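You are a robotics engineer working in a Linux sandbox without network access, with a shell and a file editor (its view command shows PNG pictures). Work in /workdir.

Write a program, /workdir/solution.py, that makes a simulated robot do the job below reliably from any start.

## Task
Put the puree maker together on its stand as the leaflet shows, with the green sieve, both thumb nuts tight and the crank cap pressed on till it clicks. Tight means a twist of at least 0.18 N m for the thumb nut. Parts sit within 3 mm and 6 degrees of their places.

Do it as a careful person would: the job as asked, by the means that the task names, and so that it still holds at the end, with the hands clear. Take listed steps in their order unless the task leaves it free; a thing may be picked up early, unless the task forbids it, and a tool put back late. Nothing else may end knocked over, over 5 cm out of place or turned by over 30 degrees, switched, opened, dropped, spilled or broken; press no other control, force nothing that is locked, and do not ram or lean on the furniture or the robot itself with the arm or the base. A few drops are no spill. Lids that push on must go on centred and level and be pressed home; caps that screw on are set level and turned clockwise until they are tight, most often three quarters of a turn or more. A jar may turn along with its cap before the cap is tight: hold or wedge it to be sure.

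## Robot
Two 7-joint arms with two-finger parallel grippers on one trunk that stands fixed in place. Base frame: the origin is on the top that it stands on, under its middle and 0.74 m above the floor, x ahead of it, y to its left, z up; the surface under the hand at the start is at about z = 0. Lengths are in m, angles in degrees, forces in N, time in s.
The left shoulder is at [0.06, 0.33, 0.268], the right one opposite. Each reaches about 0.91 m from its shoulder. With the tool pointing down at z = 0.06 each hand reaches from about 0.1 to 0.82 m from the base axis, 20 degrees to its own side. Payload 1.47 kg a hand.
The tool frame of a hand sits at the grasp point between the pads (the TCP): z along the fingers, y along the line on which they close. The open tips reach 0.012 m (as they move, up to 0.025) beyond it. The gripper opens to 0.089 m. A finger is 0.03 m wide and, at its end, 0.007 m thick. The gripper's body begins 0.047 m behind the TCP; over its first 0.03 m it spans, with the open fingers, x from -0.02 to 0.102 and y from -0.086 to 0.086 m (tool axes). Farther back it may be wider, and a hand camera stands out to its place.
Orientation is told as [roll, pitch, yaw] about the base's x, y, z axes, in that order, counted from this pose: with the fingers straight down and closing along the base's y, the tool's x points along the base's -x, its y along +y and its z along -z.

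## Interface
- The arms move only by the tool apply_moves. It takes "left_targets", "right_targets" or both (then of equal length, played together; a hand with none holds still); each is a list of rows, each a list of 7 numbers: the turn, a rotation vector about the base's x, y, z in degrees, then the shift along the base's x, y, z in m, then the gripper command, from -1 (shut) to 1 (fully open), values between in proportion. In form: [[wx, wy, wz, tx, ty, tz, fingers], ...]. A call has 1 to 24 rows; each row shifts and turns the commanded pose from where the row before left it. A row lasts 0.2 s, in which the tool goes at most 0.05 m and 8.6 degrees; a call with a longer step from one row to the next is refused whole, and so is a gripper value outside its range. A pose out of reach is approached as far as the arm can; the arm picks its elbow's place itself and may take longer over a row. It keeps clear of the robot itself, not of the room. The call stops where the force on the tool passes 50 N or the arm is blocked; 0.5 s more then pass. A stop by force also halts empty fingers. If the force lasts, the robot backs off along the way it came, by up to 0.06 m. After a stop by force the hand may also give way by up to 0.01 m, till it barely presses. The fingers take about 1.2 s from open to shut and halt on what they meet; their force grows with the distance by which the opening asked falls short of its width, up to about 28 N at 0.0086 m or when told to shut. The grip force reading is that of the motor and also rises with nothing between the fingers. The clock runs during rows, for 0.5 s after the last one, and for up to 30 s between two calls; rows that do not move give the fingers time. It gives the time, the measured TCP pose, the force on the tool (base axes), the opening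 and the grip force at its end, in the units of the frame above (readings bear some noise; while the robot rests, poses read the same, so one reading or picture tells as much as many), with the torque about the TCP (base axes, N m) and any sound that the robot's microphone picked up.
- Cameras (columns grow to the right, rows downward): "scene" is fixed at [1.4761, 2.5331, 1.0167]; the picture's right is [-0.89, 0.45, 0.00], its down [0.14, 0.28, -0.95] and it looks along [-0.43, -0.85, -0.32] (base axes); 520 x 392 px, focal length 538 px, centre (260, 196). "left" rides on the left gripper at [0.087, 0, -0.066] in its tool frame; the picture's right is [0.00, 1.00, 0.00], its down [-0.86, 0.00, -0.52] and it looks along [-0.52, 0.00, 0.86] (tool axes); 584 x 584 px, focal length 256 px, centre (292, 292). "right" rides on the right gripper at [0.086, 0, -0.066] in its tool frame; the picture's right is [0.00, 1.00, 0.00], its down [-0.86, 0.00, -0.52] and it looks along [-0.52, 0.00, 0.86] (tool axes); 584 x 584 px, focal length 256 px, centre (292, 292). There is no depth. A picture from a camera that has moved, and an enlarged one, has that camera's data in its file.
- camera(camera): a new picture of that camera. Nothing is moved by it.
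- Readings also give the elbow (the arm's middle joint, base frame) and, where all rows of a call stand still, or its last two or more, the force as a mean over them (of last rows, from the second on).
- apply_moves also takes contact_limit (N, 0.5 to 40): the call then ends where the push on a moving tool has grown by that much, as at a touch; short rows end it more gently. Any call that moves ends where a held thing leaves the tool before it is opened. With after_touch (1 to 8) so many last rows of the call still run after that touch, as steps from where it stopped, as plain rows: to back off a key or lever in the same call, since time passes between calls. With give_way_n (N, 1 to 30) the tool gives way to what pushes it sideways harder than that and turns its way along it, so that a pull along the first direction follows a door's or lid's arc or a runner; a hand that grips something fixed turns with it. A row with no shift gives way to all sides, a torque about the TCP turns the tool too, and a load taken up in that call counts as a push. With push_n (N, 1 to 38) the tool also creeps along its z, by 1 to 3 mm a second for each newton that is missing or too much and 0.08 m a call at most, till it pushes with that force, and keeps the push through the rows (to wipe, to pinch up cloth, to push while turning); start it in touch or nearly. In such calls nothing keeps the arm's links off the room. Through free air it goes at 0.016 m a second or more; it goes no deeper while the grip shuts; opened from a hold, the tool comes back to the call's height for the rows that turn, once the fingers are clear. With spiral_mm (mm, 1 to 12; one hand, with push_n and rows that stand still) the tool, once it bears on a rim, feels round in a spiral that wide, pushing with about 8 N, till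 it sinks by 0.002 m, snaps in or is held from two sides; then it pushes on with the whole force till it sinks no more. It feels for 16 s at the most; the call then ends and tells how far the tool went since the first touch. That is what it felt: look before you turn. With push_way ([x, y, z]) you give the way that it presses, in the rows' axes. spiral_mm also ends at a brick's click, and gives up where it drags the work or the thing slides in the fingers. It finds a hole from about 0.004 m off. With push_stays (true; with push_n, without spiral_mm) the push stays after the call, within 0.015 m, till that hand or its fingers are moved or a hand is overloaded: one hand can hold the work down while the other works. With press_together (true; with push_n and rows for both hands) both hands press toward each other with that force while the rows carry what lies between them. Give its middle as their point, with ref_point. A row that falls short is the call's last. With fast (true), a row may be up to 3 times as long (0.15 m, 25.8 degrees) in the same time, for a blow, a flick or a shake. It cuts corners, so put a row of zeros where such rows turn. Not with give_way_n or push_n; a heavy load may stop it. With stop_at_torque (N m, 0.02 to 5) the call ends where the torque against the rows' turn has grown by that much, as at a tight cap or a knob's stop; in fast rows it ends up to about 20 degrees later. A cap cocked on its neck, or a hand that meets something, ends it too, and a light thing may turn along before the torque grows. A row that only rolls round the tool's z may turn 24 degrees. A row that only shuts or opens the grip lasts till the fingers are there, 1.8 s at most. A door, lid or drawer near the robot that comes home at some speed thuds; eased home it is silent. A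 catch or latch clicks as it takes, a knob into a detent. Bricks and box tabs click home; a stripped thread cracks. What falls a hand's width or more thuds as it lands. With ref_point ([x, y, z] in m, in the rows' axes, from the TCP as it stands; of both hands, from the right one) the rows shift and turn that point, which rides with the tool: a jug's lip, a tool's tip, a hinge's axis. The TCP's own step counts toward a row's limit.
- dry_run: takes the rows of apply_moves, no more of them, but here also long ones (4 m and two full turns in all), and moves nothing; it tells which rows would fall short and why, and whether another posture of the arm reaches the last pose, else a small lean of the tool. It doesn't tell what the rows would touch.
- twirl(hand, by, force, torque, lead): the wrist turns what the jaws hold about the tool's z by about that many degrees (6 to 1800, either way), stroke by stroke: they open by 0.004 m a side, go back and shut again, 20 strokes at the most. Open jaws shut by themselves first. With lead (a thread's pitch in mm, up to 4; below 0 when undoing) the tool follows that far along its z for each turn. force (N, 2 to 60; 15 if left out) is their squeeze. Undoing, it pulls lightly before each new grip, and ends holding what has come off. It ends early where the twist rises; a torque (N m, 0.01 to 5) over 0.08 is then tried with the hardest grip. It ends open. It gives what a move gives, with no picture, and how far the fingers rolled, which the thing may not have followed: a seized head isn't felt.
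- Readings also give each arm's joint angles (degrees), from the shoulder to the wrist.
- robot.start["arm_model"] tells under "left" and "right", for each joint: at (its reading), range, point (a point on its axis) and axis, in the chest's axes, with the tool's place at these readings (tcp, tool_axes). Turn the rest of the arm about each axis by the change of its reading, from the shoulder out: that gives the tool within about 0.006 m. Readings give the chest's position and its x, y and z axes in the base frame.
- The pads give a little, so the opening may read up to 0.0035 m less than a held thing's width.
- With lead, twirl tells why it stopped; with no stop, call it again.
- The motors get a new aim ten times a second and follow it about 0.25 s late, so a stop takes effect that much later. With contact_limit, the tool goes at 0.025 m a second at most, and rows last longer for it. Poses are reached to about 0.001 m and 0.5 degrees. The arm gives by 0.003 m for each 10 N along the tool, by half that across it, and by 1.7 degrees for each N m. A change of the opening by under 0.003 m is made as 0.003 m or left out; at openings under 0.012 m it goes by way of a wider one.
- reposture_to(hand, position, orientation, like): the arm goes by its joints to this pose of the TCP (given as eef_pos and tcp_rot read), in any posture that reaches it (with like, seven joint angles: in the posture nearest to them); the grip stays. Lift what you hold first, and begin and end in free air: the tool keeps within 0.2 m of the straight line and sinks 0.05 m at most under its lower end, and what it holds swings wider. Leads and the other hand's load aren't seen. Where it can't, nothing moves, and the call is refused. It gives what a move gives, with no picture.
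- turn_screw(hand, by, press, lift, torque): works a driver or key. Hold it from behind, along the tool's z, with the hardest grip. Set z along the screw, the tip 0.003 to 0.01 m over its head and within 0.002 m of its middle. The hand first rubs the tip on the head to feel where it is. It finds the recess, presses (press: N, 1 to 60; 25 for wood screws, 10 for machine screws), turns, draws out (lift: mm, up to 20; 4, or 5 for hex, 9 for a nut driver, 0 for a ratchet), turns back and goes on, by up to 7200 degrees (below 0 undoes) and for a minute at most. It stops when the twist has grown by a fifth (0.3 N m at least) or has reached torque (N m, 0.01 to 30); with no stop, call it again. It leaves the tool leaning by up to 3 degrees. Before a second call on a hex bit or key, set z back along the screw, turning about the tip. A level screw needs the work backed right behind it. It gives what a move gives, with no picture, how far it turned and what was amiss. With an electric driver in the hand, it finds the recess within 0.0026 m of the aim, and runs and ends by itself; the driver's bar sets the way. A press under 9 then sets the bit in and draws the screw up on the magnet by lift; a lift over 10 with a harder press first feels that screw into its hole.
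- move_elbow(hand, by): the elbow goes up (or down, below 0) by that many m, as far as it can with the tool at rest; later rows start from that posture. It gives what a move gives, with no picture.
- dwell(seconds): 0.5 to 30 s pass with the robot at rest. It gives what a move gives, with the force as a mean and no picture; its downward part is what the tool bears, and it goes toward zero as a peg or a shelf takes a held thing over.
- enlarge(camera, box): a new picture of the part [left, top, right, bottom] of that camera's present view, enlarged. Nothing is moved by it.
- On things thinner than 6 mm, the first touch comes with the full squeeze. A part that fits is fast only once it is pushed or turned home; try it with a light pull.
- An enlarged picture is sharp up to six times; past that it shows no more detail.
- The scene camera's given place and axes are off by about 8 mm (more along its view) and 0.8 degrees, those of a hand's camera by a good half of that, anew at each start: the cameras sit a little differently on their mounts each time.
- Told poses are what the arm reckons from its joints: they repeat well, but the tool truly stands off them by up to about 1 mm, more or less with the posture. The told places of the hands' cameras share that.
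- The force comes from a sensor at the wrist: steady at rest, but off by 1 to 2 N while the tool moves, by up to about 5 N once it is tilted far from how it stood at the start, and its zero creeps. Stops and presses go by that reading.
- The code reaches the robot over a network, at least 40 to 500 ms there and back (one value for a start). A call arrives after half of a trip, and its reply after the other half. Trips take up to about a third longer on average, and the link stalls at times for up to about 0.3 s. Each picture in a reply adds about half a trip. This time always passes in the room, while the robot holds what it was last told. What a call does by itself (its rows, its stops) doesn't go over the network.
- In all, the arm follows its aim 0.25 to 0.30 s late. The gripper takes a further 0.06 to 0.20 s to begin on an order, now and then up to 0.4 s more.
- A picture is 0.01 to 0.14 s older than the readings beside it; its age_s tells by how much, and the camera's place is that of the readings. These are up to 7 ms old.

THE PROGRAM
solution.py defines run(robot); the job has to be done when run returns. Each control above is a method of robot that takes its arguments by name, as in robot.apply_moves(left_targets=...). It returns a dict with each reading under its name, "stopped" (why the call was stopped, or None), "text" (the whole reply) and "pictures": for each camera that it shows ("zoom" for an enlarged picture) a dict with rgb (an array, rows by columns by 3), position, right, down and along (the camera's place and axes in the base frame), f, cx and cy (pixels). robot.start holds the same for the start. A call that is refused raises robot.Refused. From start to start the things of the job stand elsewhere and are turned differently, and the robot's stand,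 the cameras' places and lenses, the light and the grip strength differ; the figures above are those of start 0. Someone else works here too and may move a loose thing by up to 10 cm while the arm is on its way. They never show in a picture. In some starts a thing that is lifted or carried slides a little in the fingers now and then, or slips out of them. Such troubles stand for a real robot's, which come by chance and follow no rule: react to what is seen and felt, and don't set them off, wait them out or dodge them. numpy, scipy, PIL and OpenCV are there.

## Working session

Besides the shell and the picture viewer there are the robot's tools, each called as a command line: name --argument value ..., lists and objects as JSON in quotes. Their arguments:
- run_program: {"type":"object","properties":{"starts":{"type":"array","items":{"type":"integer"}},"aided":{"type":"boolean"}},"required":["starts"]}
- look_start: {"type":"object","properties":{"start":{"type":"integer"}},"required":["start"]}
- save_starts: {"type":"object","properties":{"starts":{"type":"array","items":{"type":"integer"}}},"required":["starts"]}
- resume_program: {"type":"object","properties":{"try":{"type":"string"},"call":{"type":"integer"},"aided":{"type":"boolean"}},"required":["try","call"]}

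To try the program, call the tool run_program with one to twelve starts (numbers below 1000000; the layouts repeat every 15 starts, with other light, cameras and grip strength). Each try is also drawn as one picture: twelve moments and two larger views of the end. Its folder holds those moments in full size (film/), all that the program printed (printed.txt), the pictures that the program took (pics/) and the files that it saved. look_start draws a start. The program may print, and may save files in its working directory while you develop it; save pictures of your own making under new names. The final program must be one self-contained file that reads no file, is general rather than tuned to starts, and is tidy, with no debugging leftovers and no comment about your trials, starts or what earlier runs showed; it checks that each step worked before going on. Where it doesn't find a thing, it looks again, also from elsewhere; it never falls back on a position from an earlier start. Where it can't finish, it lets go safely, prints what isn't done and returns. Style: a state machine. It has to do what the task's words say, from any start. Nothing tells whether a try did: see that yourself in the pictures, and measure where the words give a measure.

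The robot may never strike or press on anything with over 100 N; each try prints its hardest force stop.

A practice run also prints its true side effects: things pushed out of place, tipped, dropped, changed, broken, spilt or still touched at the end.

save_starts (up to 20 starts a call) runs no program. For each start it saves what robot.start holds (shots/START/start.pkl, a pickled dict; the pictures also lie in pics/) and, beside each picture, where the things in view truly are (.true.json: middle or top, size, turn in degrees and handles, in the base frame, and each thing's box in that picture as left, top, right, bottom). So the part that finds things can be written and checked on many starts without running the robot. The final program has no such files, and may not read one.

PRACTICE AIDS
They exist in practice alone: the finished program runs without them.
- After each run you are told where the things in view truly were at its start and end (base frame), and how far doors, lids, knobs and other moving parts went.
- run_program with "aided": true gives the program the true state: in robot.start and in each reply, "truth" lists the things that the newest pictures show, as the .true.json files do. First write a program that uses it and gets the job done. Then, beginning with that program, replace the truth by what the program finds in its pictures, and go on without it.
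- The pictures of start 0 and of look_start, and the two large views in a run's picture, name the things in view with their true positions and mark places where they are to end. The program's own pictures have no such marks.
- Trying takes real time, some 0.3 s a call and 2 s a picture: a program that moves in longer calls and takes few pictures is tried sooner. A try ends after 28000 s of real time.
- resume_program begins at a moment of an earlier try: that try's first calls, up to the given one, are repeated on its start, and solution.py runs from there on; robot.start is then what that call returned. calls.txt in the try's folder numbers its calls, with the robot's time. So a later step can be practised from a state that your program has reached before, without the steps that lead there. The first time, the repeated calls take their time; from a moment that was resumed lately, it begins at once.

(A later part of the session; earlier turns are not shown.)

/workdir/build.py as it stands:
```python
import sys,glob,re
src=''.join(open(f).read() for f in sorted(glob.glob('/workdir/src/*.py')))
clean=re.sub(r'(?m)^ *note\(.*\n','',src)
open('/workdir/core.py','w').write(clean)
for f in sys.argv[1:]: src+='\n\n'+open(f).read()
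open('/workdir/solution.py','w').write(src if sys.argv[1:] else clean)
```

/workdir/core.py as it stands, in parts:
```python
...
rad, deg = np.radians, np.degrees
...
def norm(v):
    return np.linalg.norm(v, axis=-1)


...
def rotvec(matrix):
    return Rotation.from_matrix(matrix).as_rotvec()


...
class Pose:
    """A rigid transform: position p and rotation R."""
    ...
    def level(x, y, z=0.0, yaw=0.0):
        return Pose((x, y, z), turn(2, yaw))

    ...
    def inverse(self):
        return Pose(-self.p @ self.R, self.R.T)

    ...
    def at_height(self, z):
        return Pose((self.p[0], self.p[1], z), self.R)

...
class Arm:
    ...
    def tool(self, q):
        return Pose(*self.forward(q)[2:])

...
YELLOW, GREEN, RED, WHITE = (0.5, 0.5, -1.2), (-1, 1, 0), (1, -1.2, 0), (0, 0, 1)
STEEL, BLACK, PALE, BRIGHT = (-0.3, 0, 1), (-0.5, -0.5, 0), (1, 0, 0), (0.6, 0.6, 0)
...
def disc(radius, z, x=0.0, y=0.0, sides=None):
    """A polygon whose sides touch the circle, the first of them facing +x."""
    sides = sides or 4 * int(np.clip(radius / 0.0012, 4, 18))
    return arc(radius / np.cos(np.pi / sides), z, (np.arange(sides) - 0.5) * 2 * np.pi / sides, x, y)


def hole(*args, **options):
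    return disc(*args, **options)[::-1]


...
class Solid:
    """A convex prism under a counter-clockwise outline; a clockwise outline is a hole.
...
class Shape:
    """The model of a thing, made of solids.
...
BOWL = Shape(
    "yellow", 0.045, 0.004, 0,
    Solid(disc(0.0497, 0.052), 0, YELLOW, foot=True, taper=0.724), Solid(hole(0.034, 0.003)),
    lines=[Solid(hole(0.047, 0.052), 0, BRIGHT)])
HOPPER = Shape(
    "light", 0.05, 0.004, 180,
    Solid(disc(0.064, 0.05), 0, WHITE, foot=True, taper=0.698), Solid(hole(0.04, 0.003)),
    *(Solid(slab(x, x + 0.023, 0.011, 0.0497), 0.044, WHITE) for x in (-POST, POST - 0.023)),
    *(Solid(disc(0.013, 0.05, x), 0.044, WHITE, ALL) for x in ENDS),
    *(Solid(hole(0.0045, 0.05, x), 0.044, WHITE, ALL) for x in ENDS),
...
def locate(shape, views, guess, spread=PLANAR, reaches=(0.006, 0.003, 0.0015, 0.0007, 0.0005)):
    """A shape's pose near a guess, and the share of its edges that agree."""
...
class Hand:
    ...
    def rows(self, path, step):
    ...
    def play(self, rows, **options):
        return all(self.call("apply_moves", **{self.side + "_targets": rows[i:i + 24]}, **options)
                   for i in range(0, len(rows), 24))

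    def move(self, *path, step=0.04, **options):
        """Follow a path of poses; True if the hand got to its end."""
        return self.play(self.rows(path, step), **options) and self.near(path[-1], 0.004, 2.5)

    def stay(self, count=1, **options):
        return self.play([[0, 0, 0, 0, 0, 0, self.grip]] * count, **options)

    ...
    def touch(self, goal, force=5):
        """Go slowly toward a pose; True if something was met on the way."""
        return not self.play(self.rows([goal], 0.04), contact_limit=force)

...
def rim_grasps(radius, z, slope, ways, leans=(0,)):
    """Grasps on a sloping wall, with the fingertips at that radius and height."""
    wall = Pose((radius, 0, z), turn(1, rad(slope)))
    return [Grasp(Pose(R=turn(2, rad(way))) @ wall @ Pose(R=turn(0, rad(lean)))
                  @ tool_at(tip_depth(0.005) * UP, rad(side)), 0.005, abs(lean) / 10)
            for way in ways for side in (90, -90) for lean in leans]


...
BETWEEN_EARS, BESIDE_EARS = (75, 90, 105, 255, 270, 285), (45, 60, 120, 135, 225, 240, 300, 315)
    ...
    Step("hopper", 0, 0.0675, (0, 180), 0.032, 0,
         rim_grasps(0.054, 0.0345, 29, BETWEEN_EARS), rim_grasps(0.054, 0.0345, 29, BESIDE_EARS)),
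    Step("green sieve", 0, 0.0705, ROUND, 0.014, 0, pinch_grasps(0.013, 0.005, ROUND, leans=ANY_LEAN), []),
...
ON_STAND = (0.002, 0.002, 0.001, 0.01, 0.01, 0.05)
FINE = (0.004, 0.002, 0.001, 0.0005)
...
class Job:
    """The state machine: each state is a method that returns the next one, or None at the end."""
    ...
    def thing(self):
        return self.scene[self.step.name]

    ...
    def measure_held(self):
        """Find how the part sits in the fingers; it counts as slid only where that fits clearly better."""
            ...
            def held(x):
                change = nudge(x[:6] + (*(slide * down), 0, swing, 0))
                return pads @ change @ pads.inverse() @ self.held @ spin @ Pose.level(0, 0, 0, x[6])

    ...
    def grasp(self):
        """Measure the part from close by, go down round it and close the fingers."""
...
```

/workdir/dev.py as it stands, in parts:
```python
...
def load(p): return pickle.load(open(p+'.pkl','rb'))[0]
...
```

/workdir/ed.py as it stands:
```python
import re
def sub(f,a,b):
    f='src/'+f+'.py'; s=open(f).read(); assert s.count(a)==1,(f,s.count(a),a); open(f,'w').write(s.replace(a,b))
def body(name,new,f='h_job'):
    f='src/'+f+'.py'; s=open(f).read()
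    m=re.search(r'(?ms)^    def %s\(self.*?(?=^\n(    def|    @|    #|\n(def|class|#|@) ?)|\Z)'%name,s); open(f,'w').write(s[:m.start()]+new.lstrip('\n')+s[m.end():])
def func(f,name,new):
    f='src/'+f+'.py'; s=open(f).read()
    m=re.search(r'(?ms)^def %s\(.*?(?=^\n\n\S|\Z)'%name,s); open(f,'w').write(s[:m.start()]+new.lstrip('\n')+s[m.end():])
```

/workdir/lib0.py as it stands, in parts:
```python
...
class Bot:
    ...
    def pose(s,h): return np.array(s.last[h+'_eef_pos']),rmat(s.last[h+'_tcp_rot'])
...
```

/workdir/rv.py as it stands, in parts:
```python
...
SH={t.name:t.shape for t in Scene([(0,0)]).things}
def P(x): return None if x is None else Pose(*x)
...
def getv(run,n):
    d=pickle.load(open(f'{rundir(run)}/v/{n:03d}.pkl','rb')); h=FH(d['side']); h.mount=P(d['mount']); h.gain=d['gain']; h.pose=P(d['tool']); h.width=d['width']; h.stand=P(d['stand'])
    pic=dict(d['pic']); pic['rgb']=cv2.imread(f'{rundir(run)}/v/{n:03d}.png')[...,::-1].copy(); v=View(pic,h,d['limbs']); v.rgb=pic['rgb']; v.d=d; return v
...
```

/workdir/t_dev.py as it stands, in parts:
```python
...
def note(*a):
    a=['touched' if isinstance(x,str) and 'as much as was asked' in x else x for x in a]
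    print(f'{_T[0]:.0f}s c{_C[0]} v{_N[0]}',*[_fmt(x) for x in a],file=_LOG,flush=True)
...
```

```bash
cd /workdir
python3 - <<'E'
from ed import *
sub('g_plan','rim_grasps(0.054, 0.0345, 29, BETWEEN_EARS), rim_grasps(0.054, 0.0345, 29, BESIDE_EARS)','rim_grasps(0.053, 0.0345, 29, BETWEEN_EARS), rim_grasps(0.053, 0.0345, 29, BESIDE_EARS)')
E
cat > t_hop.py <<'E'
_seat=Job.seat; _rng=np.random.default_rng(int(_os.getpid())); _trial=[0]
def _truth(j):
    j.measure_held()
    t=[t for t in j.robot.truth if 'hopper' in t['name']]
    return {k:v for k,v in t[0].items() if k in('middle','top','turn','tilt','tipped')} if t else None
def _pivot(j): 
    return deg(rotvec(j.held.R@j.plan.grasp.tool.R))
def _slow(h,goal,force,step=0.001): return not h.play(h.rows([goal],step),contact_limit=force)
def _seat2(j):
    h,plan=j.hand,j.plan
    if j.thing.shape is not HOPPER or plan.aside: return _seat(j)
    top=h.pose
    while _trial[0]<10:
        n=_trial[0]; _trial[0]+=1
        j.measure_held()
        if not j.gripping: return j.lost
        if norm(_pivot(j))>7: note('REGRASP'); return j.put_back
        a=_rng.uniform(0,7); e=(0.0022*np.cos(a),0.0022*np.sin(a),rad(_rng.uniform(-.7,.7)))
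        if n==0: e=(0,0,0)
        if n==1: e=(0,0.0025,rad(1.7))
        aim=lambda z,x=0,y=0,yaw=0:(plan.goal@Pose.level(e[0]+x,e[1]+y,z,e[2]+yaw)@j.held.inverse())
        hz=lambda:(h.pose.p[2]-aim(0).p[2])*1e3
        h.move(aim(.042),step=.02); h.stay(2); f0=h.force.copy(); p0=_pivot(j); m='ABC'[n%3]
        if n==1:
            out=[]
            for z in np.arange(.034,.0245,-.001):
                h.move(aim(z)); h.stay(2); out.append(f'{hz():.1f}:{h.force[2]-f0[2]:.1f}')
            h.move(aim(.042),top,step=.01); j.measure_held(); note('STIFF',' '.join(out),_pivot(j)-p0); continue
        h.move(aim(.035)); blocked=_slow(h,aim(.023),2); z1=hz(); f1=h.force-f0; k=0
        if blocked and m=='A':
            h.stay(4,push_n=3,spiral_mm=3,push_way=[0,0,-1])
        if blocked and m=='B':
            for k in range(1,9):
                t=(np.arange(8)+8*k-7)*np.pi/4; z=hz()/1e3; r=np.minimum(.0012+.0003*k,.003)
                path=[aim(z,r*np.cos(s),r*np.sin(s),rad(.7)*np.sin(s*.37)) for s in t]
                h.play(h.rows(path,.04),push_n=2.5,push_way=[0,0,-1])
                if hz()<z1-5: break
        if blocked and m=='C':
            for k,(x,y,yaw) in enumerate([(r*np.cos(a),r*np.sin(a),rad(w)) for r,w,a0 in((.0018,0,0),(.002,.6,30),(.002,-.6,30)) for a in rad(a0+np.arange(0,360,60))],1):
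                h.move(aim(.034),aim(.034,x,y,yaw))
                if not _slow(h,aim(.024,x,y,yaw),2,.0015): break
        z2=hz(); f2=h.force-f0
        stop=h.touch(h.pose.at_height(aim(-.003).p[2]),4); z3=hz(); f3=h.force-f0
        tr=_truth(j)
        note('TRIAL',n,m,np.array(e)*(1e3,1e3,57.3),'blk' if blocked else 'free',z1,f1,'k',k,z2,f2,'end',z3,f3,'piv',_pivot(j)-p0,'part',plan.goal.inverse()((h.pose@j.held).p)*1e3,deg((h.pose@j.held).tilt),tr)
        h.move(h.pose.at_height(aim(.036).p[2]),top,step=.01)
    j.todo[1:]=[]
    return _seat(j)
Job.seat=_seat2
E
python3 build.py t_dev.py t_hop.py; python3 -c "
import json;d=json.load(open('shots/1/pics/000_scene.true.json')) if 0 else None
import glob;print(glob.glob('shots/1/*')[:5], glob.glob('shots/1/pics/*')[:9])"; python3 -c "
import pickle;d=pickle.load(open('runs/024_start122/v/040.pkl','rb'));print([t for t in d['truth'] if 'hopper' in t['name']])"
```

```text
['shots/1/start.pkl', 'shots/1/pics'] ['shots/1/pics/000_scene.png', 'shots/1/pics/000_left.json', 'shots/1/pics/000_left.png', 'shots/1/pics/000_scene.json', 'shots/1/pics/000_scene.true.json', 'shots/1/pics/000_right.true.json', 'shots/1/pics/000_right.png', 'shots/1/pics/000_left.true.json', 'shots/1/pics/000_right.json']
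[{'name': 'puree hopper', 'centre': [0.309, 0.179, 0.093], 'size': [0.196, 0.128, 0.05], 'yaw': 46.0, 'tilt': 5, 'foot_top_z': [0.062, 0.123]}]
```

```bash
cd /workdir; sed -i "s/('middle','top','turn','tilt','tipped')/('centre','tilt')/" t_hop.py; python3 build.py t_dev.py t_hop.py
```

```text
(no output)
```

run_program --starts '[121,122,112,113,114,117]' --aided true

```text
start 121: the program ran to its end; ended at 513 s after 292 calls; force stops 0; side effects: none; picture: runs/025_start121/film.png
truly, at the start (base frame, m): puree bowl middle [0.104, -0.128, 0.026], turned 87.0 degrees; puree hopper middle [0.287, -0.029, 0.025], turned -115.0 degrees; fine sieve middle [0.223, -0.292, 0.009], turned 65.0 degrees; puree paddle middle [0.456, -0.222, 0.044], turned -158.0 degrees; bridge bar middle [0.459, -0.451, 0.008], turned -79.0 degrees; puree crank middle [0.539, -0.302, 0.02], turned -128.0 degrees; thumb nut middle [0.633, -0.351, 0.009], turned 162.0 degrees; thumb nut middle [0.445, -0.075, 0.009], turned -76.0 degrees; crank cap middle [0.395, -0.135, 0.01], turned 54.0 degrees; leaflet middle [0.503, 0.08, 0.133], turned -45.0 degrees
truly, at the end (base frame, m): puree bowl middle [0.299, -0.188, 0.038], turned 42.0 degrees; puree hopper middle [0.3, -0.188, 0.093], turned -45.0 degrees; fine sieve middle [0.278, -0.379, 0.009], turned 65.0 degrees; puree paddle middle [0.456, -0.222, 0.044], turned -158.0 degrees; bridge bar middle [0.459, -0.451, 0.008], turned -79.0 degrees; puree crank middle [0.539, -0.302, 0.02], turned -128.0 degrees; thumb nut middle [0.633, -0.351, 0.009], turned 162.0 degrees; thumb nut middle [0.445, -0.075, 0.009], turned -76.0 degrees; crank cap middle [0.395, -0.135, 0.01], turned 54.0 degrees
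The puree maker is assembled.

start 122: the program ran to its end; ended at 685 s after 365 calls; force stops 0; side effects: none; picture: runs/025_start122/film.png
truly, at the start (base frame, m): puree bowl middle [0.336, 0.438, 0.026], turned -8.0 degrees; puree hopper middle [0.526, 0.31, 0.025], turned -124.0 degrees; fine sieve middle [0.473, 0.505, 0.009], turned -8.0 degrees; puree paddle middle [0.266, 0.02, 0.044], turned 32.0 degrees; bridge bar middle [0.093, 0.021, 0.008], turned -44.0 degrees; puree crank middle [0.159, 0.17, 0.02], turned -155.0 degrees; thumb nut middle [0.282, -0.165, 0.009], turned 80.0 degrees; thumb nut middle [0.353, 0.049, 0.009], turned 89.0 degrees; crank cap middle [0.398, 0.098, 0.01], turned 150.0 degrees; leaflet middle [0.628, 0.006, 0.133], turned -139.0 degrees
truly, at the end (base frame, m): puree bowl middle [0.306, 0.194, 0.038], turned -64.0 degrees; puree hopper middle [0.307, 0.194, 0.093], turned 45.0 degrees; fine sieve middle [0.473, 0.505, 0.009], turned -8.0 degrees; puree paddle middle [0.266, 0.02, 0.044], turned 32.0 degrees; bridge bar middle [0.093, 0.021, 0.008], turned -44.0 degrees; puree crank middle [0.159, 0.17, 0.02], turned -155.0 degrees; thumb nut middle [0.282, -0.165, 0.009], turned 80.0 degrees; thumb nut middle [0.353, 0.049, 0.009], turned 89.0 degrees; crank cap middle [0.398, 0.098, 0.01], turned 150.0 degrees
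The puree maker is assembled.

start 112: the program ran to its end; ended at 673 s after 371 calls; force stops 0; side effects: none; picture: runs/025_start112/film.png
truly, at the start (base frame, m): puree bowl middle [0.018, -0.194, 0.026], turned -23.0 degrees; puree hopper middle [0.24, -0.024, 0.025], turned 57.0 degrees; fine sieve middle [0.105, 0.05, 0.009], turned 44.0 degrees; puree paddle middle [0.225, -0.414, 0.044], turned -24.0 degrees; bridge bar middle [0.59, -0.508, 0.008], turned -60.0 degrees; puree crank middle [0.302, -0.472, 0.02], turned -129.0 degrees; thumb nut middle [0.243, -0.267, 0.009], turned 132.0 degrees; thumb nut middle [0.373, -0.348, 0.009], turned -179.0 degrees; crank cap middle [0.426, -0.229, 0.01], turned 89.0 degrees; leaflet middle [0.609, -0.03, 0.133], turned -42.0 degrees
truly, at the end (base frame, m): puree bowl middle [0.301, -0.187, 0.038], turned -99.0 degrees; puree hopper middle [0.301, -0.188, 0.093], turned 135.0 degrees; fine sieve middle [0.105, 0.05, 0.009], turned 44.0 degrees; puree paddle middle [0.225, -0.414, 0.044], turned -24.0 degrees; bridge bar middle [0.59, -0.508, 0.008], turned -60.0 degrees; puree crank middle [0.302, -0.472, 0.02], turned -129.0 degrees; thumb nut middle [0.46, -0.379, 0.009], turned 90.0 degrees; thumb nut middle [0.373, -0.348, 0.009], turned -179.0 degrees; crank cap middle [0.499, -0.279, 0.01], turned 89.0 degrees
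The puree maker is assembled.

start 113: the program ran to its end; ended at 476 s after 242 calls; force stops 0; side effects: none; picture: runs/025_start113/film.png
truly, at the start (base frame, m): puree bowl middle [0.024, 0.21, 0.026], turned -93.0 degrees; puree hopper middle [0.258, 0.25, 0.025], turned 89.0 degrees; fine sieve middle [0.124, 0.48, 0.009], turned 11.0 degrees; puree paddle middle [0.241, -0.046, 0.044], turned -66.0 degrees; bridge bar middle [0.056, -0.205, 0.008], turned 5.0 degrees; puree crank middle [0.241, -0.193, 0.02], turned -92.0 degrees; thumb nut middle [0.147, -0.101, 0.009], turned -28.0 degrees; thumb nut middle [0.362, 0.055, 0.009], turned -121.0 degrees; crank cap middle [0.329, -0.189, 0.01], turned 99.0 degrees; stoneware crock middle [0.55, -0.345, 0.043], turned -90.0 degrees; coarse sieve middle [0.27, 0.515, 0.009], turned -90.0 degrees
truly, at the end (base frame, m): puree bowl middle [0.181, 0.105, 0.038], turned 11.0 degrees; puree hopper middle [0.18, 0.105, 0.093], turned 90.0 degrees; fine sieve middle [0.124, 0.48, 0.009], turned 11.0 degrees; puree paddle middle [0.241, -0.046, 0.044], turned -66.0 degrees; bridge bar middle [0.056, -0.205, 0.008], turned 5.0 degrees; puree crank middle [0.241, -0.193, 0.02], turned -92.0 degrees; thumb nut middle [0.147, -0.101, 0.009], turned -28.0 degrees; thumb nut middle [0.362, 0.055, 0.009], turned -121.0 degrees; crank cap middle [0.329, -0.189, 0.01], turned 99.0 degrees
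The puree maker is assembled.

start 114: the program ran to its end; ended at 555 s after 341 calls; force stops 0; side effects: none; picture: runs/025_start114/film.png
truly, at the start (base frame, m): puree bowl middle [0.271, 0.357, 0.026], turned -111.0 degrees; puree hopper middle [0.52, 0.219, 0.025], turned -134.0 degrees; fine sieve middle [0.43, 0.538, 0.009], turned 97.0 degrees; puree paddle middle [0.206, -0.066, 0.044], turned -91.0 degrees; bridge bar middle [0.342, -0.072, 0.008], turned 58.0 degrees; puree crank middle [0.177, 0.228, 0.02], turned 57.0 degrees; thumb nut middle [0.371, 0.105, 0.009], turned 117.0 degrees; leaflet middle [0.595, -0.032, 0.133], turned -134.0 degrees; coarse sieve middle [0.661, 0.421, 0.009], turned -135.0 degrees
truly, at the end (base frame, m): puree bowl middle [0.309, 0.193, 0.038], turned -155.0 degrees; puree hopper middle [0.308, 0.194, 0.093], turned 45.0 degrees; fine sieve middle [0.43, 0.538, 0.009], turned 97.0 degrees; puree paddle middle [0.206, -0.066, 0.044], turned -91.0 degrees; bridge bar middle [0.342, -0.072, 0.008], turned 58.0 degrees; puree crank middle [0.147, 0.04, 0.02], turned 0.0 degrees; thumb nut middle [0.15, 0.129, 0.009], turned -106.0 degrees; thumb nut middle [0.371, 0.105, 0.009], turned 117.0 degrees; crank cap middle [0.116, -0.202, 0.01], turned 38.0 degrees
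The puree maker is assembled.

start 117: the program ran to its end; ended at 560 s after 350 calls; force stops 0; side effects: none; picture: runs/025_start117/film.png
truly, at the start (base frame, m): puree bowl middle [0.171, -0.224, 0.026], turned -139.0 degrees; puree hopper middle [0.277, -0.023, 0.025], turned 75.0 degrees; fine sieve middle [0.091, -0.11, 0.009], turned -56.0 degrees; puree paddle middle [0.488, -0.23, 0.044], turned 4.0 degrees; bridge bar middle [0.382, -0.445, 0.008], turned 128.0 degrees; puree crank middle [0.597, -0.309, 0.02], turned 166.0 degrees; thumb nut middle [0.415, -0.159, 0.009], turned -42.0 degrees; thumb nut middle [0.311, -0.312, 0.009], turned 122.0 degrees; crank cap middle [0.697, -0.269, 0.01], turned 32.0 degrees; leaflet middle [0.569, 0.013, 0.133], turned -44.0 degrees
truly, at the end (base frame, m): puree bowl middle [0.302, -0.188, 0.038], turned -108.0 degrees; puree hopper middle [0.3, -0.188, 0.093], turned 135.0 degrees; fine sieve middle [0.091, -0.11, 0.009], turned -56.0 degrees; puree paddle middle [0.488, -0.23, 0.044], turned 4.0 degrees; bridge bar middle [0.382, -0.445, 0.008], turned 128.0 degrees; puree crank middle [0.597, -0.309, 0.02], turned 166.0 degrees; thumb nut middle [0.415, -0.159, 0.009], turned -42.0 degrees; thumb nut middle [0.481, -0.399, 0.009], turned 135.0 degrees; crank cap middle [0.697, -0.269, 0.01], turned 32.0 degrees
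The puree maker is assembled.
```

```bash
cd /workdir; for s in 121 122 112 113 114 117; do echo == $s; grep -E "STIFF|TRIAL|REGRASP|  check" runs/025_start$s/log.txt | sed "s/'centre'://; s/[{}']//g" | cut -d' ' -f4- | cut -c1-250; done
```

```text
== 121
  check [1.3 0.44 2.4] [0.53 -0.35 0.0000] 0.77
TRIAL 0 A [0.00 0.00 0.00] blk 29.8 [0.30 0.00 0.30] k 0 -1.8 [0.30 -0.50 1.5] end -2.0 [0.1000 -0.20 1.4] piv [-0.72 0.96 -0.65] part [0.42 0.73 0.52] 1.2  [0.3, -0.187, 0.093], tilt: 1
STIFF 33.8:-0.2 33.3:-0.3 31.4:-0.1 31.2:-0.1 30.3:1.3 30.1:3.5 29.0:6.5 27.2:6.0 26.2:6.4 25.1:6.6 [-0.04 -2.6 -0.24]
TRIAL 2 C [-1.5 1.6 0.55] blk 30.6 [0.1000 -0.10 1.4] k 18 29.5 [0.50 0.1000 1.00] end 29.6 [1.5 1.00 0.30] piv [-0.21 -0.41 -0.35] part [0.82 2.1 30.2] 0.79  [0.299, -0.188, 0.123], tilt: 1
TRIAL 3 A [1.9 -1.0 -0.37] blk 31.8 [0.00 0.10 0.30] k 0 -2.1 [0.40 -0.50 0.80] end -2.6 [0.1000 -0.30 3.0] piv [-0.27 0.07 -0.18] part [-0.17 2.1 0.86] 2.6  [0.3, -0.188, 0.093], tilt: 3
TRIAL 4 B [2.1 0.67 0.24] blk 30.9 [0.40 0.20 0.40] k 8 30.8 [1.1 0.10 2.5] end 30.7 [0.1000 0.10 1.6] piv [-0.51 0.10 -0.03] part [5.8 3.1 31.5] 0.32  [0.294, -0.185, 0.124], tilt: 0
TRIAL 5 C [-1.9 -1.1 0.37] blk 29.7 [-0.20 1.3 0.70] k 6 24.3 [0.20 -0.10 0.10] end -0.50 [-0.20 0.00 0.40] piv [-0.06 -0.04 0.00] part [-0.47 -0.27 0.63] 0.15  [0.301, -0.187, 0.093], tilt: 0
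TRIAL 6 A [-2.2 -0.05 0.32] blk 29.8 [0.1000 0.80 0.60] k 0 -0.59 [-0.20 0.40 1.5] end -0.89 [0.1000 0.40 1.2] piv [-0.29 0.22 -0.06] part [-0.59 1.0 0.57] 0.82  [0.301, -0.188, 0.093], tilt: 1
TRIAL 7 B [-1.7 -1.4 0.00] blk 23.1 [-0.60 0.30 -0.10] k 2 17.6 [1.2 0.60 -0.40] end -0.48 [1.2 0.50 0.60] piv [-0.24 0.30 -0.37] part [0.15 0.89 0.37] 0.31  [0.3, -0.187, 0.093], tilt: 0
TRIAL 8 C [1.5 -1.6 -0.28] blk 30.2 [0.30 0.00 0.30] k 4 23.3 [-0.50 -0.30 0.50] end -0.78 [-0.30 0.10 0.20] piv [-0.25 0.16 -0.12] part [0.06 0.68 0.49] 0.42  [0.3, -0.187, 0.093], tilt: 1
TRIAL 9 A [2.0 0.98 0.17] blk 31.0 [-0.30 0.30 0.10] k 0 -2.0 [-0.10 0.00 1.00] end -2.1 [0.1000 -0.40 1.9] piv [-0.24 0.07 -0.11] part [-0.19 1.8 0.55] 1.6  [0.3, -0.188, 0.093], tilt: 2
  check [0.33 1.4 0.45] [-0.14 0.06 0.18] 0.83
== 122
  check [1.1 -0.35 0.46] [-0.32 -0.18 -0.0000] 0.76
TRIAL 0 A [0.00 0.00 0.00] blk 26.0 [-0.20 0.80 -0.40] k 0 1.5 [0.80 3.4 1.4] end -0.73 [0.50 1.1 0.20] piv [-0.68 0.68 0.07] part [0.35 -1.0 0.58] 1.3  [0.307, 0.194, 0.094], tilt: 1
STIFF 34.4:-0.2 33.3:0.3 31.3:0.3 31.1:0.2 30.3:1.6 29.6:2.2 28.5:3.5 27.4:6.4 26.6:7.9 24.3:6.1 [-0.85 4.4 0.28]
TRIAL 2 C [2.2 0.01 0.45] blk 30.9 [0.30 0.00 1.6] k 4 24.0 [0.40 0.50 0.30] end -1.2 [-0.20 1.2 1.6] piv [-0.65 0.32 0.27] part [-0.10 -0.88 -0.39] 0.95  [0.307, 0.194, 0.093], tilt: 1
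TRIAL 3 A [-2.0 1.0 0.09] blk 28.7 [-1.4 -0.20 0.80] k 0 0.88 [-0.20 0.1000 1.6] end -0.32 [-0.40 0.20 2.4] piv [-0.58 1.1 0.40] part [-0.85 -0.33 -0.24] 0.21  [0.308, 0.194, 0.093], tilt: 0
TRIAL 4 B [1.3 -1.8 -0.51] blk 30.9 [0.00 0.00 -0.20] k 8 29.9 [-0.70 0.40 2.3] end 29.0 [-0.10 0.20 1.6] piv [-1.4 0.66 0.06] part [5.4 -2.3 30.9] 1.7  [0.303, 0.191, 0.124], tilt: 2
TRIAL 5 C [2.1 -0.49 0.59] blk 30.6 [0.00 0.60 0.60] k 18 30.4 [0.00 -0.20 0.50] end 29.9 [0.1000 -0.40 0.60] piv [-0.62 0.40 0.01] part [4.7 -2.0 30.7] 0.87  [0.303, 0.192, 0.124], tilt: 1
REGRASP
TRIAL 7 B [0.23 -2.2 -0.05] blk 33.3 [0.30 0.20 0.60] k 8 32.5 [-0.30 0.1000 0.20] end 32.0 [-0.50 0.20 0.90] piv [1.6 -0.82 0.17] part [4.0 -3.4 33.4] 1.9  [0.3, 0.19, 0.125], tilt: 2
TRIAL 8 C [0.75 2.1 0.43] blk 33.5 [-0.10 -0.30 -0.20] k 18 32.6 [0.20 0.00 0.90] end 32.3 [-0.20 0.00 1.1] piv [0.59 -1.0 0.07] part [2.9 1.2 32.9] 1.1  [0.304, 0.188, 0.124], tilt: 0
TRIAL 9 A [-2.0 -0.83 -0.45] blk 34.3 [0.10 -0.1000 0.10] k 0 -2.1 [0.20 0.20 2.0] end -2.4 [0.00 0.30 3.7] piv [0.97 -0.28 0.27] part [-3.9 -3.9 2.3] 4.2  [0.306, 0.195, 0.094], tilt: 4
  check [-0.48 -0.61 0.14] [-0.21 -0.23 0.09] 0.78
== 112
  check [-0.98 -0.06 0.30] [0.01 0.41 0.0000] 0.87
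TRIAL 0 A [0.00 0.00 0.00] blk 25.6 [0.80 -0.30 0.00] k 0 -5.6 [0.10 -0.20 0.70] end -3.3 [0.60 0.10 -0.40] piv [0.48 0.80 0.46] part [1.0 4.9 3.7] 5.0  [0.299, -0.188, 0.096], tilt: 5
STIFF 34.0:-0.1 32.6:0.3 32.1:-0.1 31.1:0.1 30.7:1.9 29.6:3.7 28.1:6.1 27.2:6.8 26.3:6.8 25.5:7.5 [0.07 2.9 -0.38]
TRIAL 2 C [2.1 0.57 0.55] blk 30.6 [-0.30 0.10 1.2] k 18 30.7 [-0.10 0.10 1.4] end 30.6 [-0.50 0.20 1.2] piv [0.50 0.07 -0.04] part [5.1 0.36 31.4] 0.49  [0.297, -0.184, 0.124], tilt: 1
TRIAL 3 A [1.6 -1.5 -0.29] blk 31.2 [-0.50 0.10 0.60] k 0 -2.8 [-0.10 -0.30 1.3] end -2.8 [-0.10 -0.1000 1.2] piv [0.19 0.20 0.18] part [0.51 2.4 0.78] 3.1  [0.3, -0.188, 0.093], tilt: 3
TRIAL 4 B [-2.2 -0.35 -0.14] blk 26.9 [0.00 0.50 -0.1000] k 1 21.4 [-0.30 0.20 0.1000] end -0.01 [0.30 0.30 0.30] piv [0.31 0.30 0.56] part [0.07 0.50 0.52] 0.03  [0.3, -0.188, 0.093], tilt: 0
TRIAL 5 C [1.2 -1.9 0.43] blk 33.1 [0.00 0.30 0.20] k 18 31.5 [-0.30 0.20 0.1000] end 31.3 [-0.60 0.40 0.30] piv [0.39 1.4 2.7] part [2.5 -2.7 31.4] 0.25  [0.301, -0.184, 0.124], tilt: 0
REGRASP
TRIAL 7 B [1.5 -1.6 -0.09] blk 30.1 [-0.20 -1.8 0.90] k 1 24.9 [-0.80 -3.7 1.4] end 13.5 [0.30 -3.4 -0.40] piv [0.14 -0.16 -0.00] part [0.76 -0.33 13.5] 0.53  [0.3, -0.187, 0.106], tilt: 0
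TRIAL 8 C [1.3 1.8 0.40] blk 28.9 [0.60 0.30 0.00] k 5 24.1 [-0.20 -0.20 0.20] end 0.23 [0.1000 0.00 0.50] piv [-0.78 -0.33 -0.05] part [0.29 0.26 0.77] 0.61  [0.301, -0.187, 0.093], tilt: 1
TRIAL 9 A [2.0 -0.90 0.50] blk 28.8 [0.00 -0.40 0.20] k 0 -0.13 [0.1000 0.00 1.5] end -0.33 [-0.70 0.90 3.8] piv [-0.53 0.70 -0.29] part [0.34 1.7 0.80] 0.89  [0.3, -0.188, 0.093], tilt: 1
  check [-0.72 0.03 0.36] [-0.19 0.01 0.13] 0.80
== 113
  check [-0.13 -0.71 0.31] [-0.32 -0.10 -0.0000] 0.76
TRIAL 0 A [0.00 0.00 0.00] free 22.9 [0.20 0.00 -0.40] k 0 22.9 [0.20 0.00 -0.40] end 0.13 [0.50 0.10 0.70] piv [-0.66 0.48 -0.05] part [0.16 1.6 0.79] 0.89  [0.179, 0.105, 0.093], tilt: 1
STIFF 34.0:0.2 32.4:0.0 32.1:-0.4 31.4:1.0 30.6:1.6 28.9:2.7 28.9:3.7 27.0:4.7 26.0:5.8 25.6:5.6 [-0.04 -1.7 -0.44]
TRIAL 2 C [1.6 1.5 0.37] blk 30.7 [0.60 -0.70 0.1000] k 10 24.2 [0.50 -0.70 0.1000] end 0.51 [0.70 -0.20 0.00] piv [-0.13 -0.08 0.20] part [-0.83 0.27 0.91] 0.15  [0.18, 0.105, 0.093], tilt: 0
TRIAL 3 A [-1.4 1.7 0.59] blk 23.4 [0.50 0.50 0.00] k 0 -1.7 [0.20 1.9 4.3] end -2.2 [-0.70 0.80 5.7] piv [-1.1 -0.86 0.54] part [-1.2 3.0 1.1] 3.2  [0.179, 0.104, 0.094], tilt: 3
TRIAL 4 B [-0.13 -2.2 -0.55] blk 30.4 [0.1000 0.30 0.20] k 2 25.1 [-6.8 -3.6 1.4] end 0.83 [-4.4 -3.2 -0.60] piv [-0.48 0.40 -0.78] part [0.11 -0.43 1.00] 0.36  [0.181, 0.105, 0.093], tilt: 1
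TRIAL 5 C [-0.64 -2.1 -0.69] blk 30.5 [-0.20 0.1000 -0.20] k 8 24.5 [-0.40 0.1000 0.20] end 0.17 [-0.30 0.1000 0.40] piv [-0.78 0.39 -0.17] part [-0.85 0.21 0.90] 0.75  [0.18, 0.105, 0.093], tilt: 1
TRIAL 6 A [2.2 -0.13 0.21] blk 31.1 [0.1000 -1.00 0.80] k 0 0.73 [0.1000 0.10 1.2] end 0.63 [0.00 -0.20 0.50] piv [-0.29 1.8 -0.35] part [-0.81 1.1 0.86] 0.74  [0.179, 0.105, 0.093], tilt: 1
TRIAL 7 B [-0.71 2.1 0.35] blk 30.8 [0.50 -0.1000 0.60] k 4 23.9 [7.6 -8.3 0.40] end 1.3 [1.9 -1.1 0.50] piv [-0.38 -0.14 0.01] part [0.63 1.5 2.0] 0.82  [0.179, 0.106, 0.095], tilt: 1
TRIAL 8 C [1.7 -1.4 -0.55] blk 29.6 [0.00 -0.20 0.20] k 3 23.4 [0.30 0.30 -0.10] end 0.09 [0.00 0.00 0.40] piv [-0.82 0.79 -0.41] part [-0.09 1.8 0.82] 1.0  [0.179, 0.105, 0.093], tilt: 1
TRIAL 9 A [-1.1 -1.9 0.60] blk 32.6 [0.40 -0.20 0.70] k 0 26.3 [0.50 -0.60 2.4] end 21.4 [-0.50 0.50 2.2] piv [-1.9 -3.8 2.9] part [3.2 -1.8 25.1] 5.2  [0.183, 0.107, 0.118], tilt: 5
  check [-0.59 -0.32 0.66] [-0.14 0.06 0.23] 0.76
== 114
  check [1.4 1.1 0.20] [0.39 -0.02 0.0000] 0.84
TRIAL 0 A [0.00 0.00 0.00] blk 31.1 [-0.10 0.10 0.30] k 0 -0.82 [-0.60 0.50 2.1] end -1.3 [-1.4 -0.70 4.3] piv [1.6 -0.49 0.43] part [0.45 2.0 0.82] 2.8  [0.307, 0.195, 0.093], tilt: 3
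STIFF 33.4:0.1 33.1:0.2 32.0:0.4 31.4:1.1 30.7:3.2 30.0:5.5 28.8:7.4 27.5:8.8 26.2:9.2 25.1:9.3 [0.20 -0.45 0.65]
TRIAL 2 C [1.3 -1.8 -0.64] blk 32.2 [-0.10 0.00 0.50] k 18 32.0 [0.00 0.20 0.70] end 31.7 [0.00 0.50 1.00] piv [0.84 -0.60 0.25] part [3.6 -3.8 31.6] 0.82  [0.313, 0.194, 0.124], tilt: 1
TRIAL 3 A [2.1 -0.47 0.32] blk 31.9 [0.20 -0.1000 0.60] k 0 -3.9 [0.10 0.10 1.4] end -3.1 [0.00 -0.20 0.40] piv [0.47 -2.0 0.28] part [-0.06 6.1 2.6] 6.4  [0.305, 0.197, 0.095], tilt: 6
TRIAL 4 B [-0.86 -2.0 -0.62] blk 32.6 [0.20 0.10 -0.20] k 7 27.0 [-3.8 0.70 3.3] end 15.4 [-1.1 1.4 2.8] piv [1.9 -12.9 0.40] part [-6.7 -2.3 17.0] 11.4  [0.309, 0.189, 0.109], tilt: 11
REGRASP
TRIAL 6 A [-2.2 0.43 -0.25] blk 30.4 [-0.40 -0.20 0.60] k 0 -2.7 [0.20 -0.30 1.4] end -2.7 [0.1000 -0.30 1.2] piv [-1.3 1.4 0.15] part [-0.05 -3.2 0.86] 3.4  [0.307, 0.195, 0.094], tilt: 4
TRIAL 7 B [0.59 -2.1 -0.40] blk 30.2 [-0.20 -0.30 0.1000] k 2 23.3 [7.7 0.40 0.40] end 2.8 [1.1 -0.10 0.40] piv [-0.64 2.3 -0.11] part [2.4 -2.3 2.7] 1.9  [0.306, 0.194, 0.096], tilt: 2
TRIAL 8 C [-2.2 0.11 -0.16] blk 31.2 [0.1000 0.30 0.1000] k 18 24.8 [0.60 -0.1000 -0.1000] end -0.28 [0.1000 -0.1000 0.40] piv [-0.53 0.52 0.07] part [-0.25 -1.6 0.42] 0.69  [0.308, 0.195, 0.093], tilt: 1
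TRIAL 9 A [-1.2 -1.9 0.49] blk 29.0 [-0.20 -0.30 -0.30] k 0 5.2 [-1.1 -3.4 1.00] end 0.23 [0.1000 -1.00 0.30] piv [-0.29 0.11 0.22] part [-0.94 -1.3 0.47] 0.45  [0.308, 0.195, 0.093], tilt: 1
  check [0.09 0.23 0.11] [0.23 -0.05 0.07] 0.80
== 117
  check [1.4 -0.54 0.08] [0.49 0.03 0.0000] 0.68
TRIAL 0 A [0.00 0.00 0.00] blk 30.0 [0.50 -0.70 0.40] k 0 0.34 [0.10 -0.30 1.6] end 0.24 [-0.1000 -0.20 1.1] piv [-0.57 0.09 -0.26] part [0.63 0.61 0.41] 0.72  [0.3, -0.187, 0.093], tilt: 1
STIFF 34.1:-0.1 32.8:-0.2 32.2:-0.6 31.2:0.4 30.5:3.0 30.1:5.6 28.7:9.2 27.8:10.3 24.1:5.1 24.2:3.4 [0.20 3.3 0.41]
TRIAL 2 C [1.9 1.1 0.02] blk 31.2 [0.20 -0.20 1.4] k 18 31.1 [0.30 0.20 0.70] end 30.9 [0.1000 -0.20 1.1] piv [-0.57 0.03 0.07] part [4.4 -0.68 31.4] 0.72  [0.299, -0.183, 0.124], tilt: 1
TRIAL 3 A [-1.3 1.8 -0.59] free 23.4 [-0.1000 0.1000 0.50] k 0 23.4 [-0.1000 0.1000 0.50] end 1.0 [-0.20 0.1000 0.50] piv [-0.11 0.34 -0.25] part [0.24 0.98 0.53] 0.13  [0.301, -0.188, 0.093], tilt: 0
TRIAL 4 B [2.0 0.91 0.58] blk 31.4 [0.60 0.20 0.60] k 8 31.9 [0.40 -0.50 1.00] end 31.4 [-0.1000 -0.40 0.90] piv [-0.48 0.08 -0.03] part [7.1 0.27 31.2] 0.45  [0.296, -0.182, 0.124], tilt: 1
TRIAL 5 C [2.2 -0.00 -0.27] blk 31.7 [-0.70 0.50 0.70] k 18 31.7 [-0.1000 0.20 0.80] end 31.2 [-0.60 -0.1000 -0.1000] piv [-0.28 -0.07 0.02] part [5.4 -2.2 31.2] 0.57  [0.299, -0.182, 0.124], tilt: 1
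TRIAL 6 A [1.9 -1.1 0.46] blk 31.7 [0.1000 0.20 0.40] k 0 -0.09 [-0.20 0.30 1.1] end -0.49 [0.00 0.30 1.00] piv [-0.29 -0.02 0.01] part [0.84 2.3 0.39] 1.4  [0.299, -0.188, 0.093], tilt: 2
TRIAL 7 B [0.54 -2.1 -0.30] blk 31.4 [0.50 -0.50 0.20] k 8 31.5 [0.30 0.20 1.00] end 31.3 [0.30 0.40 1.2] piv [-0.50 -0.01 0.03] part [5.5 -2.6 31.3] 0.53  [0.299, -0.181, 0.124], tilt: 1
TRIAL 8 C [1.9 1.1 -0.60] blk 31.9 [0.00 0.20 0.90] k 18 32.4 [0.30 -0.1000 -0.10] end 32.0 [0.10 -0.20 0.70] piv [-0.18 0.04 0.05] part [5.2 -0.96 31.4] 0.12  [0.298, -0.183, 0.124], tilt: 0
TRIAL 9 A [1.9 1.1 -0.44] blk 31.7 [0.10 0.00 0.60] k 0 -0.37 [0.10 -0.30 0.70] end -0.57 [0.30 0.10 1.3] piv [-0.31 0.04 -0.09] part [0.45 2.4 0.53] 1.3  [0.3, -0.188, 0.093], tilt: 2
  check [0.01 0.87 0.36] [-0.28 0.08 0.02] 0.79
```

```bash
cd /workdir; cat rv.py o26.py | head -70; grep -E "check" runs/024_start112/log.txt | head -3;  grep -E "check" runs/024_start122/log.txt | head -8
```

```text
from off import *
import sys
SH={t.name:t.shape for t in Scene([(0,0)]).things}
def P(x): return None if x is None else Pose(*x)
def rundir(r): return 'runs/'+r.replace('_','_start') if '_' in r else sorted(glob.glob(f'runs/{r}*'))[-1]
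def getv(run,n):
    d=pickle.load(open(f'{rundir(run)}/v/{n:03d}.pkl','rb')); h=FH(d['side']); h.mount=P(d['mount']); h.gain=d['gain']; h.pose=P(d['tool']); h.width=d['width']; h.stand=P(d['stand'])
    pic=dict(d['pic']); pic['rgb']=cv2.imread(f'{rundir(run)}/v/{n:03d}.png')[...,::-1].copy(); v=View(pic,h,d['limbs']); v.rgb=pic['rgb']; v.d=d; return v
def label(im,t): im=np.ascontiguousarray(im); cv2.putText(im,t,(4,18),0,.6,(255,0,255),2); return im
def sheet_(ims,cols=4,size=470,out='tmp/a.png'):
    ims=[cv2.resize(i,(size,size),interpolation=cv2.INTER_AREA) for i in ims]; save(out,vcat([hcat(ims[i:i+cols]) for i in range(0,len(ims),cols)]))
if __name__=='__main__':
    ims=[]
    for n in map(int,sys.argv[2:]):
        v=getv(sys.argv[1],abs(n)); im=v.rgb; d=v.d
        if n>0 and d['step']:
            pose=v.tool@P(d['held']) if d['held'] is not None and d['fn'][0] in('measure_held',) and v.width<.03 else P(d['things'][d['step']][0])
            if d['fn'][1]=='release': pose=P(d['goal'])
            if pose: im=draw(v,SH[d['step']],pose)
        ims.append(label(im,f"{abs(n)} {d['fn'][0][:7]} {d['fn'][1]}"))
    sheet_(ims,min(4,len(ims)),470 if len(ims)>3 else 584)
def scene_of(run,n):
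    d=getv(run,n).d; sc=Scene([a.shoulder[:2] for a in ARMS.values()]); sc.leaflet=P(d['leaflet'])
    for t in sc.things: t.pose=P(d['things'][t.name][0])
    hands=[FH(k) for k in ARMS]
    for h in hands: h.arm=ARMS[h.side]; h.stand=sc.stand.pose
    return sc,hands,next(s for s in STEPS if s.name==d['step'])
# check residuals and final seated tool offsets in the stand frame, by hand and stand place
from rv import *
import re,collections
np.set_printoptions(precision=2)
D=collections.defaultdict(list); C=collections.defaultdict(list)
for f in sorted(sum([glob.glob(f'runs/{r}_*/log.txt') for r in sys.argv[1].split(',')],[])):
    run=f.split('/')[1].replace('_start','_'); L=open(f).read().split('\n'); first=0
    for i,l in enumerate(L):
        t=l.split(None,3)[3] if len(l.split())>3 else ''
        m=re.match(r'([A-Z ]+) (left|right) cost (\S+) (\S*)',t)
        if m: step=m[1]; aside=m[4] in('aside','FALLEN'); side=m[2]; first=1
        x=[float(a) for a in re.findall(r'-?\d+\.?\d*',t)]
        if t.startswith('cal '): 
            place=(round(x[6]/50)*50,round(x[7]/100)*100); C[place,t.split()[1]].append(x[6:8]+[x[9]%90])
        if t.startswith('check') and first and x[-1]>.55:
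            first=0; n=int(l.split()[2][1:]); d=pickle.load(open(f'{rundir(run)}/v/{n:03d}.pkl','rb')); g=P(d['goal']); s=P(d['stand'])
            D[place,side,step].append(g.R@np.array(x[:3]))
for k in sorted(C): print(k,len(C[k]),np.mean(C[k],0),np.std(C[k],0))
for k in sorted(D):
    if len(D[k])>2: print(k,len(D[k]),np.mean(D[k],0),np.std(D[k],0))
253s c132 v34   check [-0.75 -3.2 2.2] [-3.6 0.55 -0.0000] 0.64
394s c207 v50   check [0.04 -0.72 0.30] [-0.05 -0.04 0.16] 0.76
429s c230 v56   check [-1.5 -0.88 -0.97] [-0.17 -1.6 -0.0000] 0.66
138s c70 v21   check [-0.85 2.7 -0.04] [-0.51 -0.19 -0.0000] 1.00
200s c102 v28   check [-0.91 -1.1 -0.04] [-0.13 -0.15 -1.0] 0.28
204s c105 v29   check [-1.3 0.03 -0.42] [-0.30 0.14 -2.5] 0.31
210s c108 v30   check [-0.87 -0.66 -1.1] [-0.17 -0.36 -1.8] 0.28
295s c151 v39   check [1.6 -1.6 0.38] [0.03 -0.14 2.8] 0.19
299s c154 v40   check [0.83 -0.57 0.34] [-0.21 -0.16 3.6] 0.18
304s c157 v41   check [1.9 -0.14 0.85] [-0.16 0.13 3.3] 0.24
```

```bash
cd /workdir; python3 build.py t_dev.py; cat > o35.py <<'E'
from rv import *
from multiprocessing import Pool
np.set_printoptions(precision=1,suppress=True,linewidth=200)
B2=Shape("yellow", 0.045, 0.004, 0,Solid(disc(0.0497, 0.052), 0, YELLOW, taper=0.724), Solid(hole(0.034, 0.003)),lines=[Solid(hole(0.047, 0.052), 0, BRIGHT)])
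def job(f):
    d=pickle.load(open(f,'rb'))
    if d['step'] not in('bowl','hopper') or d['fn'][0] not in('release','measure'): return
    run=f.split('/')[1].replace('_start','_'); n=int(f[-7:-4]); v=getv(run,n); sh=SH[d['step']]; out=[]
    if d['fn'][0]=='release':
        g=P(d['goal'])
        for s in ([sh,B2] if sh is BOWL else [sh]):
            p,q=locate(s,[v],g,ON_STAND,FINE); out.append((*g.inverse()(p.p)*1e3,deg(p.tilt),q))
        return d['step'],'rel',run,n,out
    if d['fn'][1]=='grasp':
        g=P(d['things'][d['step']][0]); p,q=locate(sh,[v],g)
        return d['step'],'hover' if v.tool.p[2]>.1 else 'down',run,n,[(*(p.p-g.p)*1e3,0,q)]
fs=sorted(sum([glob.glob(f'runs/{r}_*/v/*.pkl') for r in('021','024','025')],[]))
R=[r for r in Pool(8).map(job,fs,20) if r]
for st in('bowl','hopper'):
  for k in('hover','down','rel'):
    rr=[r for r in R if r[:2]==(st,k)]; a=np.array([r[4] for r in rr])
    for j in range(a.shape[1]):
        print(st,k,j,len(a),'q pct',np.percentile(a[:,j,4],[0,10,50])*100,'xy',np.percentile(norm(a[:,j,:2]),[50,90,100]),'z',np.percentile(a[:,j,2],[0,10,50,90,100]),'tilt',np.percentile(a[:,j,3],[50,90,100]))
    if k=='rel':
        for r in rr:
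            o=np.array(r[4][-1])
            if o[4]<.6 or norm(o[:3])>2 or o[3]>1: print('   ',r[2],r[3],np.array(r[4])*(1,1,1,1,100))
E
python3 o35.py
```

```text
bowl hover 0 32 q pct [39.1 51.8 65.2] xy [0.9 2.7 3.3] z [-0. -0.  0.  0.  0.] tilt [0. 0. 0.]
bowl down 0 30 q pct [42.5 59.9 82.8] xy [0.7 1.3 2. ] z [-0. -0.  0.  0.  0.] tilt [0. 0. 0.]
bowl rel 0 30 q pct [47.1 67.6 77.1] xy [1.5 2.1 3.4] z [-1.5 -0.5  0.2  0.8  2.4] tilt [0.4 0.6 2.1]
bowl rel 1 30 q pct [41.5 78.7 86.6] xy [1.7 2.3 3.4] z [-1.2 -0.1  0.4  0.8  1.9] tilt [0.5 0.7 1.6]
    021_41 27 [[-1.9  0.6  0.9  0.6 72. ]
 [-2.1  0.7  1.1  0.5 78.8]]
    021_46 27 [[ 1.4  1.4  0.5  0.6 75.9]
 [ 1.4  1.4  0.5  0.7 79.4]]
    021_47 20 [[ 0.8  2.   0.4  0.5 85.9]
 [ 0.8  2.   0.4  0.5 92.6]]
    021_52 33 [[ 1.9  0.7  0.4  0.4 75.9]
 [ 2.   0.7  0.5  0.5 81.8]]
    021_57 29 [[ 0.9  1.3  0.1  0.  77.1]
 [ 1.2  1.7  0.6  0.2 92.4]]
    024_105 34 [[ 1.5  0.9 -0.2  0.4 78.8]
 [ 2.1  1.1  0.3  0.5 95.5]]
    024_112 34 [[ 1.3 -0.8  2.   2.1 47.1]
 [-0.6 -1.3  1.9  1.6 41.5]]
    024_115 27 [[ 1.3  1.4  0.1  0.3 86.7]
 [ 1.6  1.6  0.3  0.5 95.5]]
    024_119 26 [[ 2.2  1.2  0.   0.2 78.6]
 [ 2.5  1.3  0.3  0.3 92.5]]
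    024_122 21 [[-0.7  3.3  0.7  0.5 86. ]
 [-0.7  3.3  0.8  0.5 97.1]]
hopper hover 0 45 q pct [49.4 68.3 77.3] xy [0.9 1.7 3. ] z [-0. -0. -0.  0.  0.] tilt [0. 0. 0.]
hopper down 0 45 q pct [49.2 61.  66.9] xy [0.5 1.2 4. ] z [-0. -0. -0.  0.  0.] tilt [0. 0. 0.]
hopper rel 0 41 q pct [16.  21.2 80.8] xy [0.8 1.8 4.7] z [-0.8 -0.1  0.2  0.7  1.6] tilt [0.2 0.7 0.9]
    021_46 53 [[-0.5 -0.4 -0.3  0.2 21.2]]
    021_46 54 [[ 1.3  0.6 -0.1  0.7 24.3]]
    021_46 55 [[ 0.  -0.1  0.6  0.3 37.6]]
    021_54 34 [[-0.4 -0.6  0.7  0.9 40.2]]
    021_54 35 [[-2.2 -0.9  0.3  0.5 70.1]]
    021_54 36 [[-0.1 -0.2  0.7  0.3 40.8]]
    024_122 28 [[-0.9 -1.4 -0.1  0.4 16. ]]
    024_122 29 [[-2.2 -2.   1.6  0.8 36.5]]
    024_122 30 [[-0.9 -0.5 -0.3  0.7 19. ]]
    024_122 39 [[-0.9 -0.3  0.4  0.2 17.1]]
    024_122 40 [[ 2.5  0.9 -0.8  0.4 17.7]]
    024_122 41 [[ 4.6  1.2  0.4  0.7 77.3]]
```

```bash
cd /workdir; sed -i 's/locate(s,\[v\],g,ON_STAND,FINE)/locate(s,[v],g,np.array(ON_STAND)*(1,1,3,3,3,1),(0.006,*FINE))/; s/if o\[4\]<.6 or norm(o\[:3\])>2 or o\[3\]>1:/if o[4]<.6 or norm(o[:3])>2.8 or o[3]>1.5:/; s/o=np.array(r\[4\]\[-1\])/o=np.array(r[4][0])/' o35.py; python3 o35.py | grep -v -E "hover|down"
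```

```text
bowl rel 0 30 q pct [64.3 70.5 76.5] xy [1.7 3.9 5.4] z [-1.9 -1.   0.3  2.8  3.4] tilt [0.5 1.3 4. ]
bowl rel 1 30 q pct [70.1 76.  85.8] xy [1.7 3.  3.9] z [-1.3 -0.1  0.4  1.   3.4] tilt [0.5 0.9 4.1]
    021_46 27 [[ 4.1  3.5  3.4  1.4 71.4]
 [ 1.4  1.5  0.5  0.7 75. ]]
    021_52 33 [[ 3.1  0.7  1.4  1.3 72.9]
 [ 3.   0.8  1.3  1.3 82.1]]
    024_112 34 [[ 0.5 -3.9  3.4  4.  72.4]
 [ 0.5 -3.9  3.4  4.1 70.1]]
    024_117 26 [[ 3.6 -1.7  2.8  1.  70.6]
 [ 1.3 -0.3  0.7  0.6 79.1]]
    024_122 21 [[-0.7  3.3  0.8  0.5 83.7]
 [-0.7  3.3  0.8  0.5 95.6]]
    025_117 26 [[ 4.  -2.1  2.7  1.3 71.1]
 [ 1.4 -0.3 -0.   0.7 75.4]]
    025_121 27 [[ 1.5  0.9  2.9  1.  77.1]
 [-0.4 -0.6  0.9  0.7 80.6]]
hopper rel 0 41 q pct [22.1 28.1 81.3] xy [ 0.8  3.8 12.4] z [-4.1 -0.   0.3  2.2  6. ] tilt [0.2 3.7 5.4]
    021_46 53 [[ 1.9  3.5  2.8  0.6 31.8]]
    021_46 54 [[ 2.1  2.9  1.6  3.6 27. ]]
    021_46 55 [[-0.3  2.1  2.5  3.7 49.1]]
    021_54 34 [[-0.4 -2.4  0.2  5.4 65.3]]
    021_54 36 [[-1.  -3.9  0.5  5.  60.5]]
    024_122 28 [[-1.8 -0.2  6.   2.  27.2]]
    024_122 29 [[-2.5 -1.4  2.2  1.  38. ]]
    024_122 30 [[-0.3  0.5  0.3  1.9 28.1]]
    024_122 39 [[ 1.5  3.5  3.2  4.  23.6]]
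    024_122 40 [[ 5.4  0.8 -4.1  1.8 22.1]]
    024_122 41 [[ 6.6 10.5  1.6  5.3 99.2]]
```

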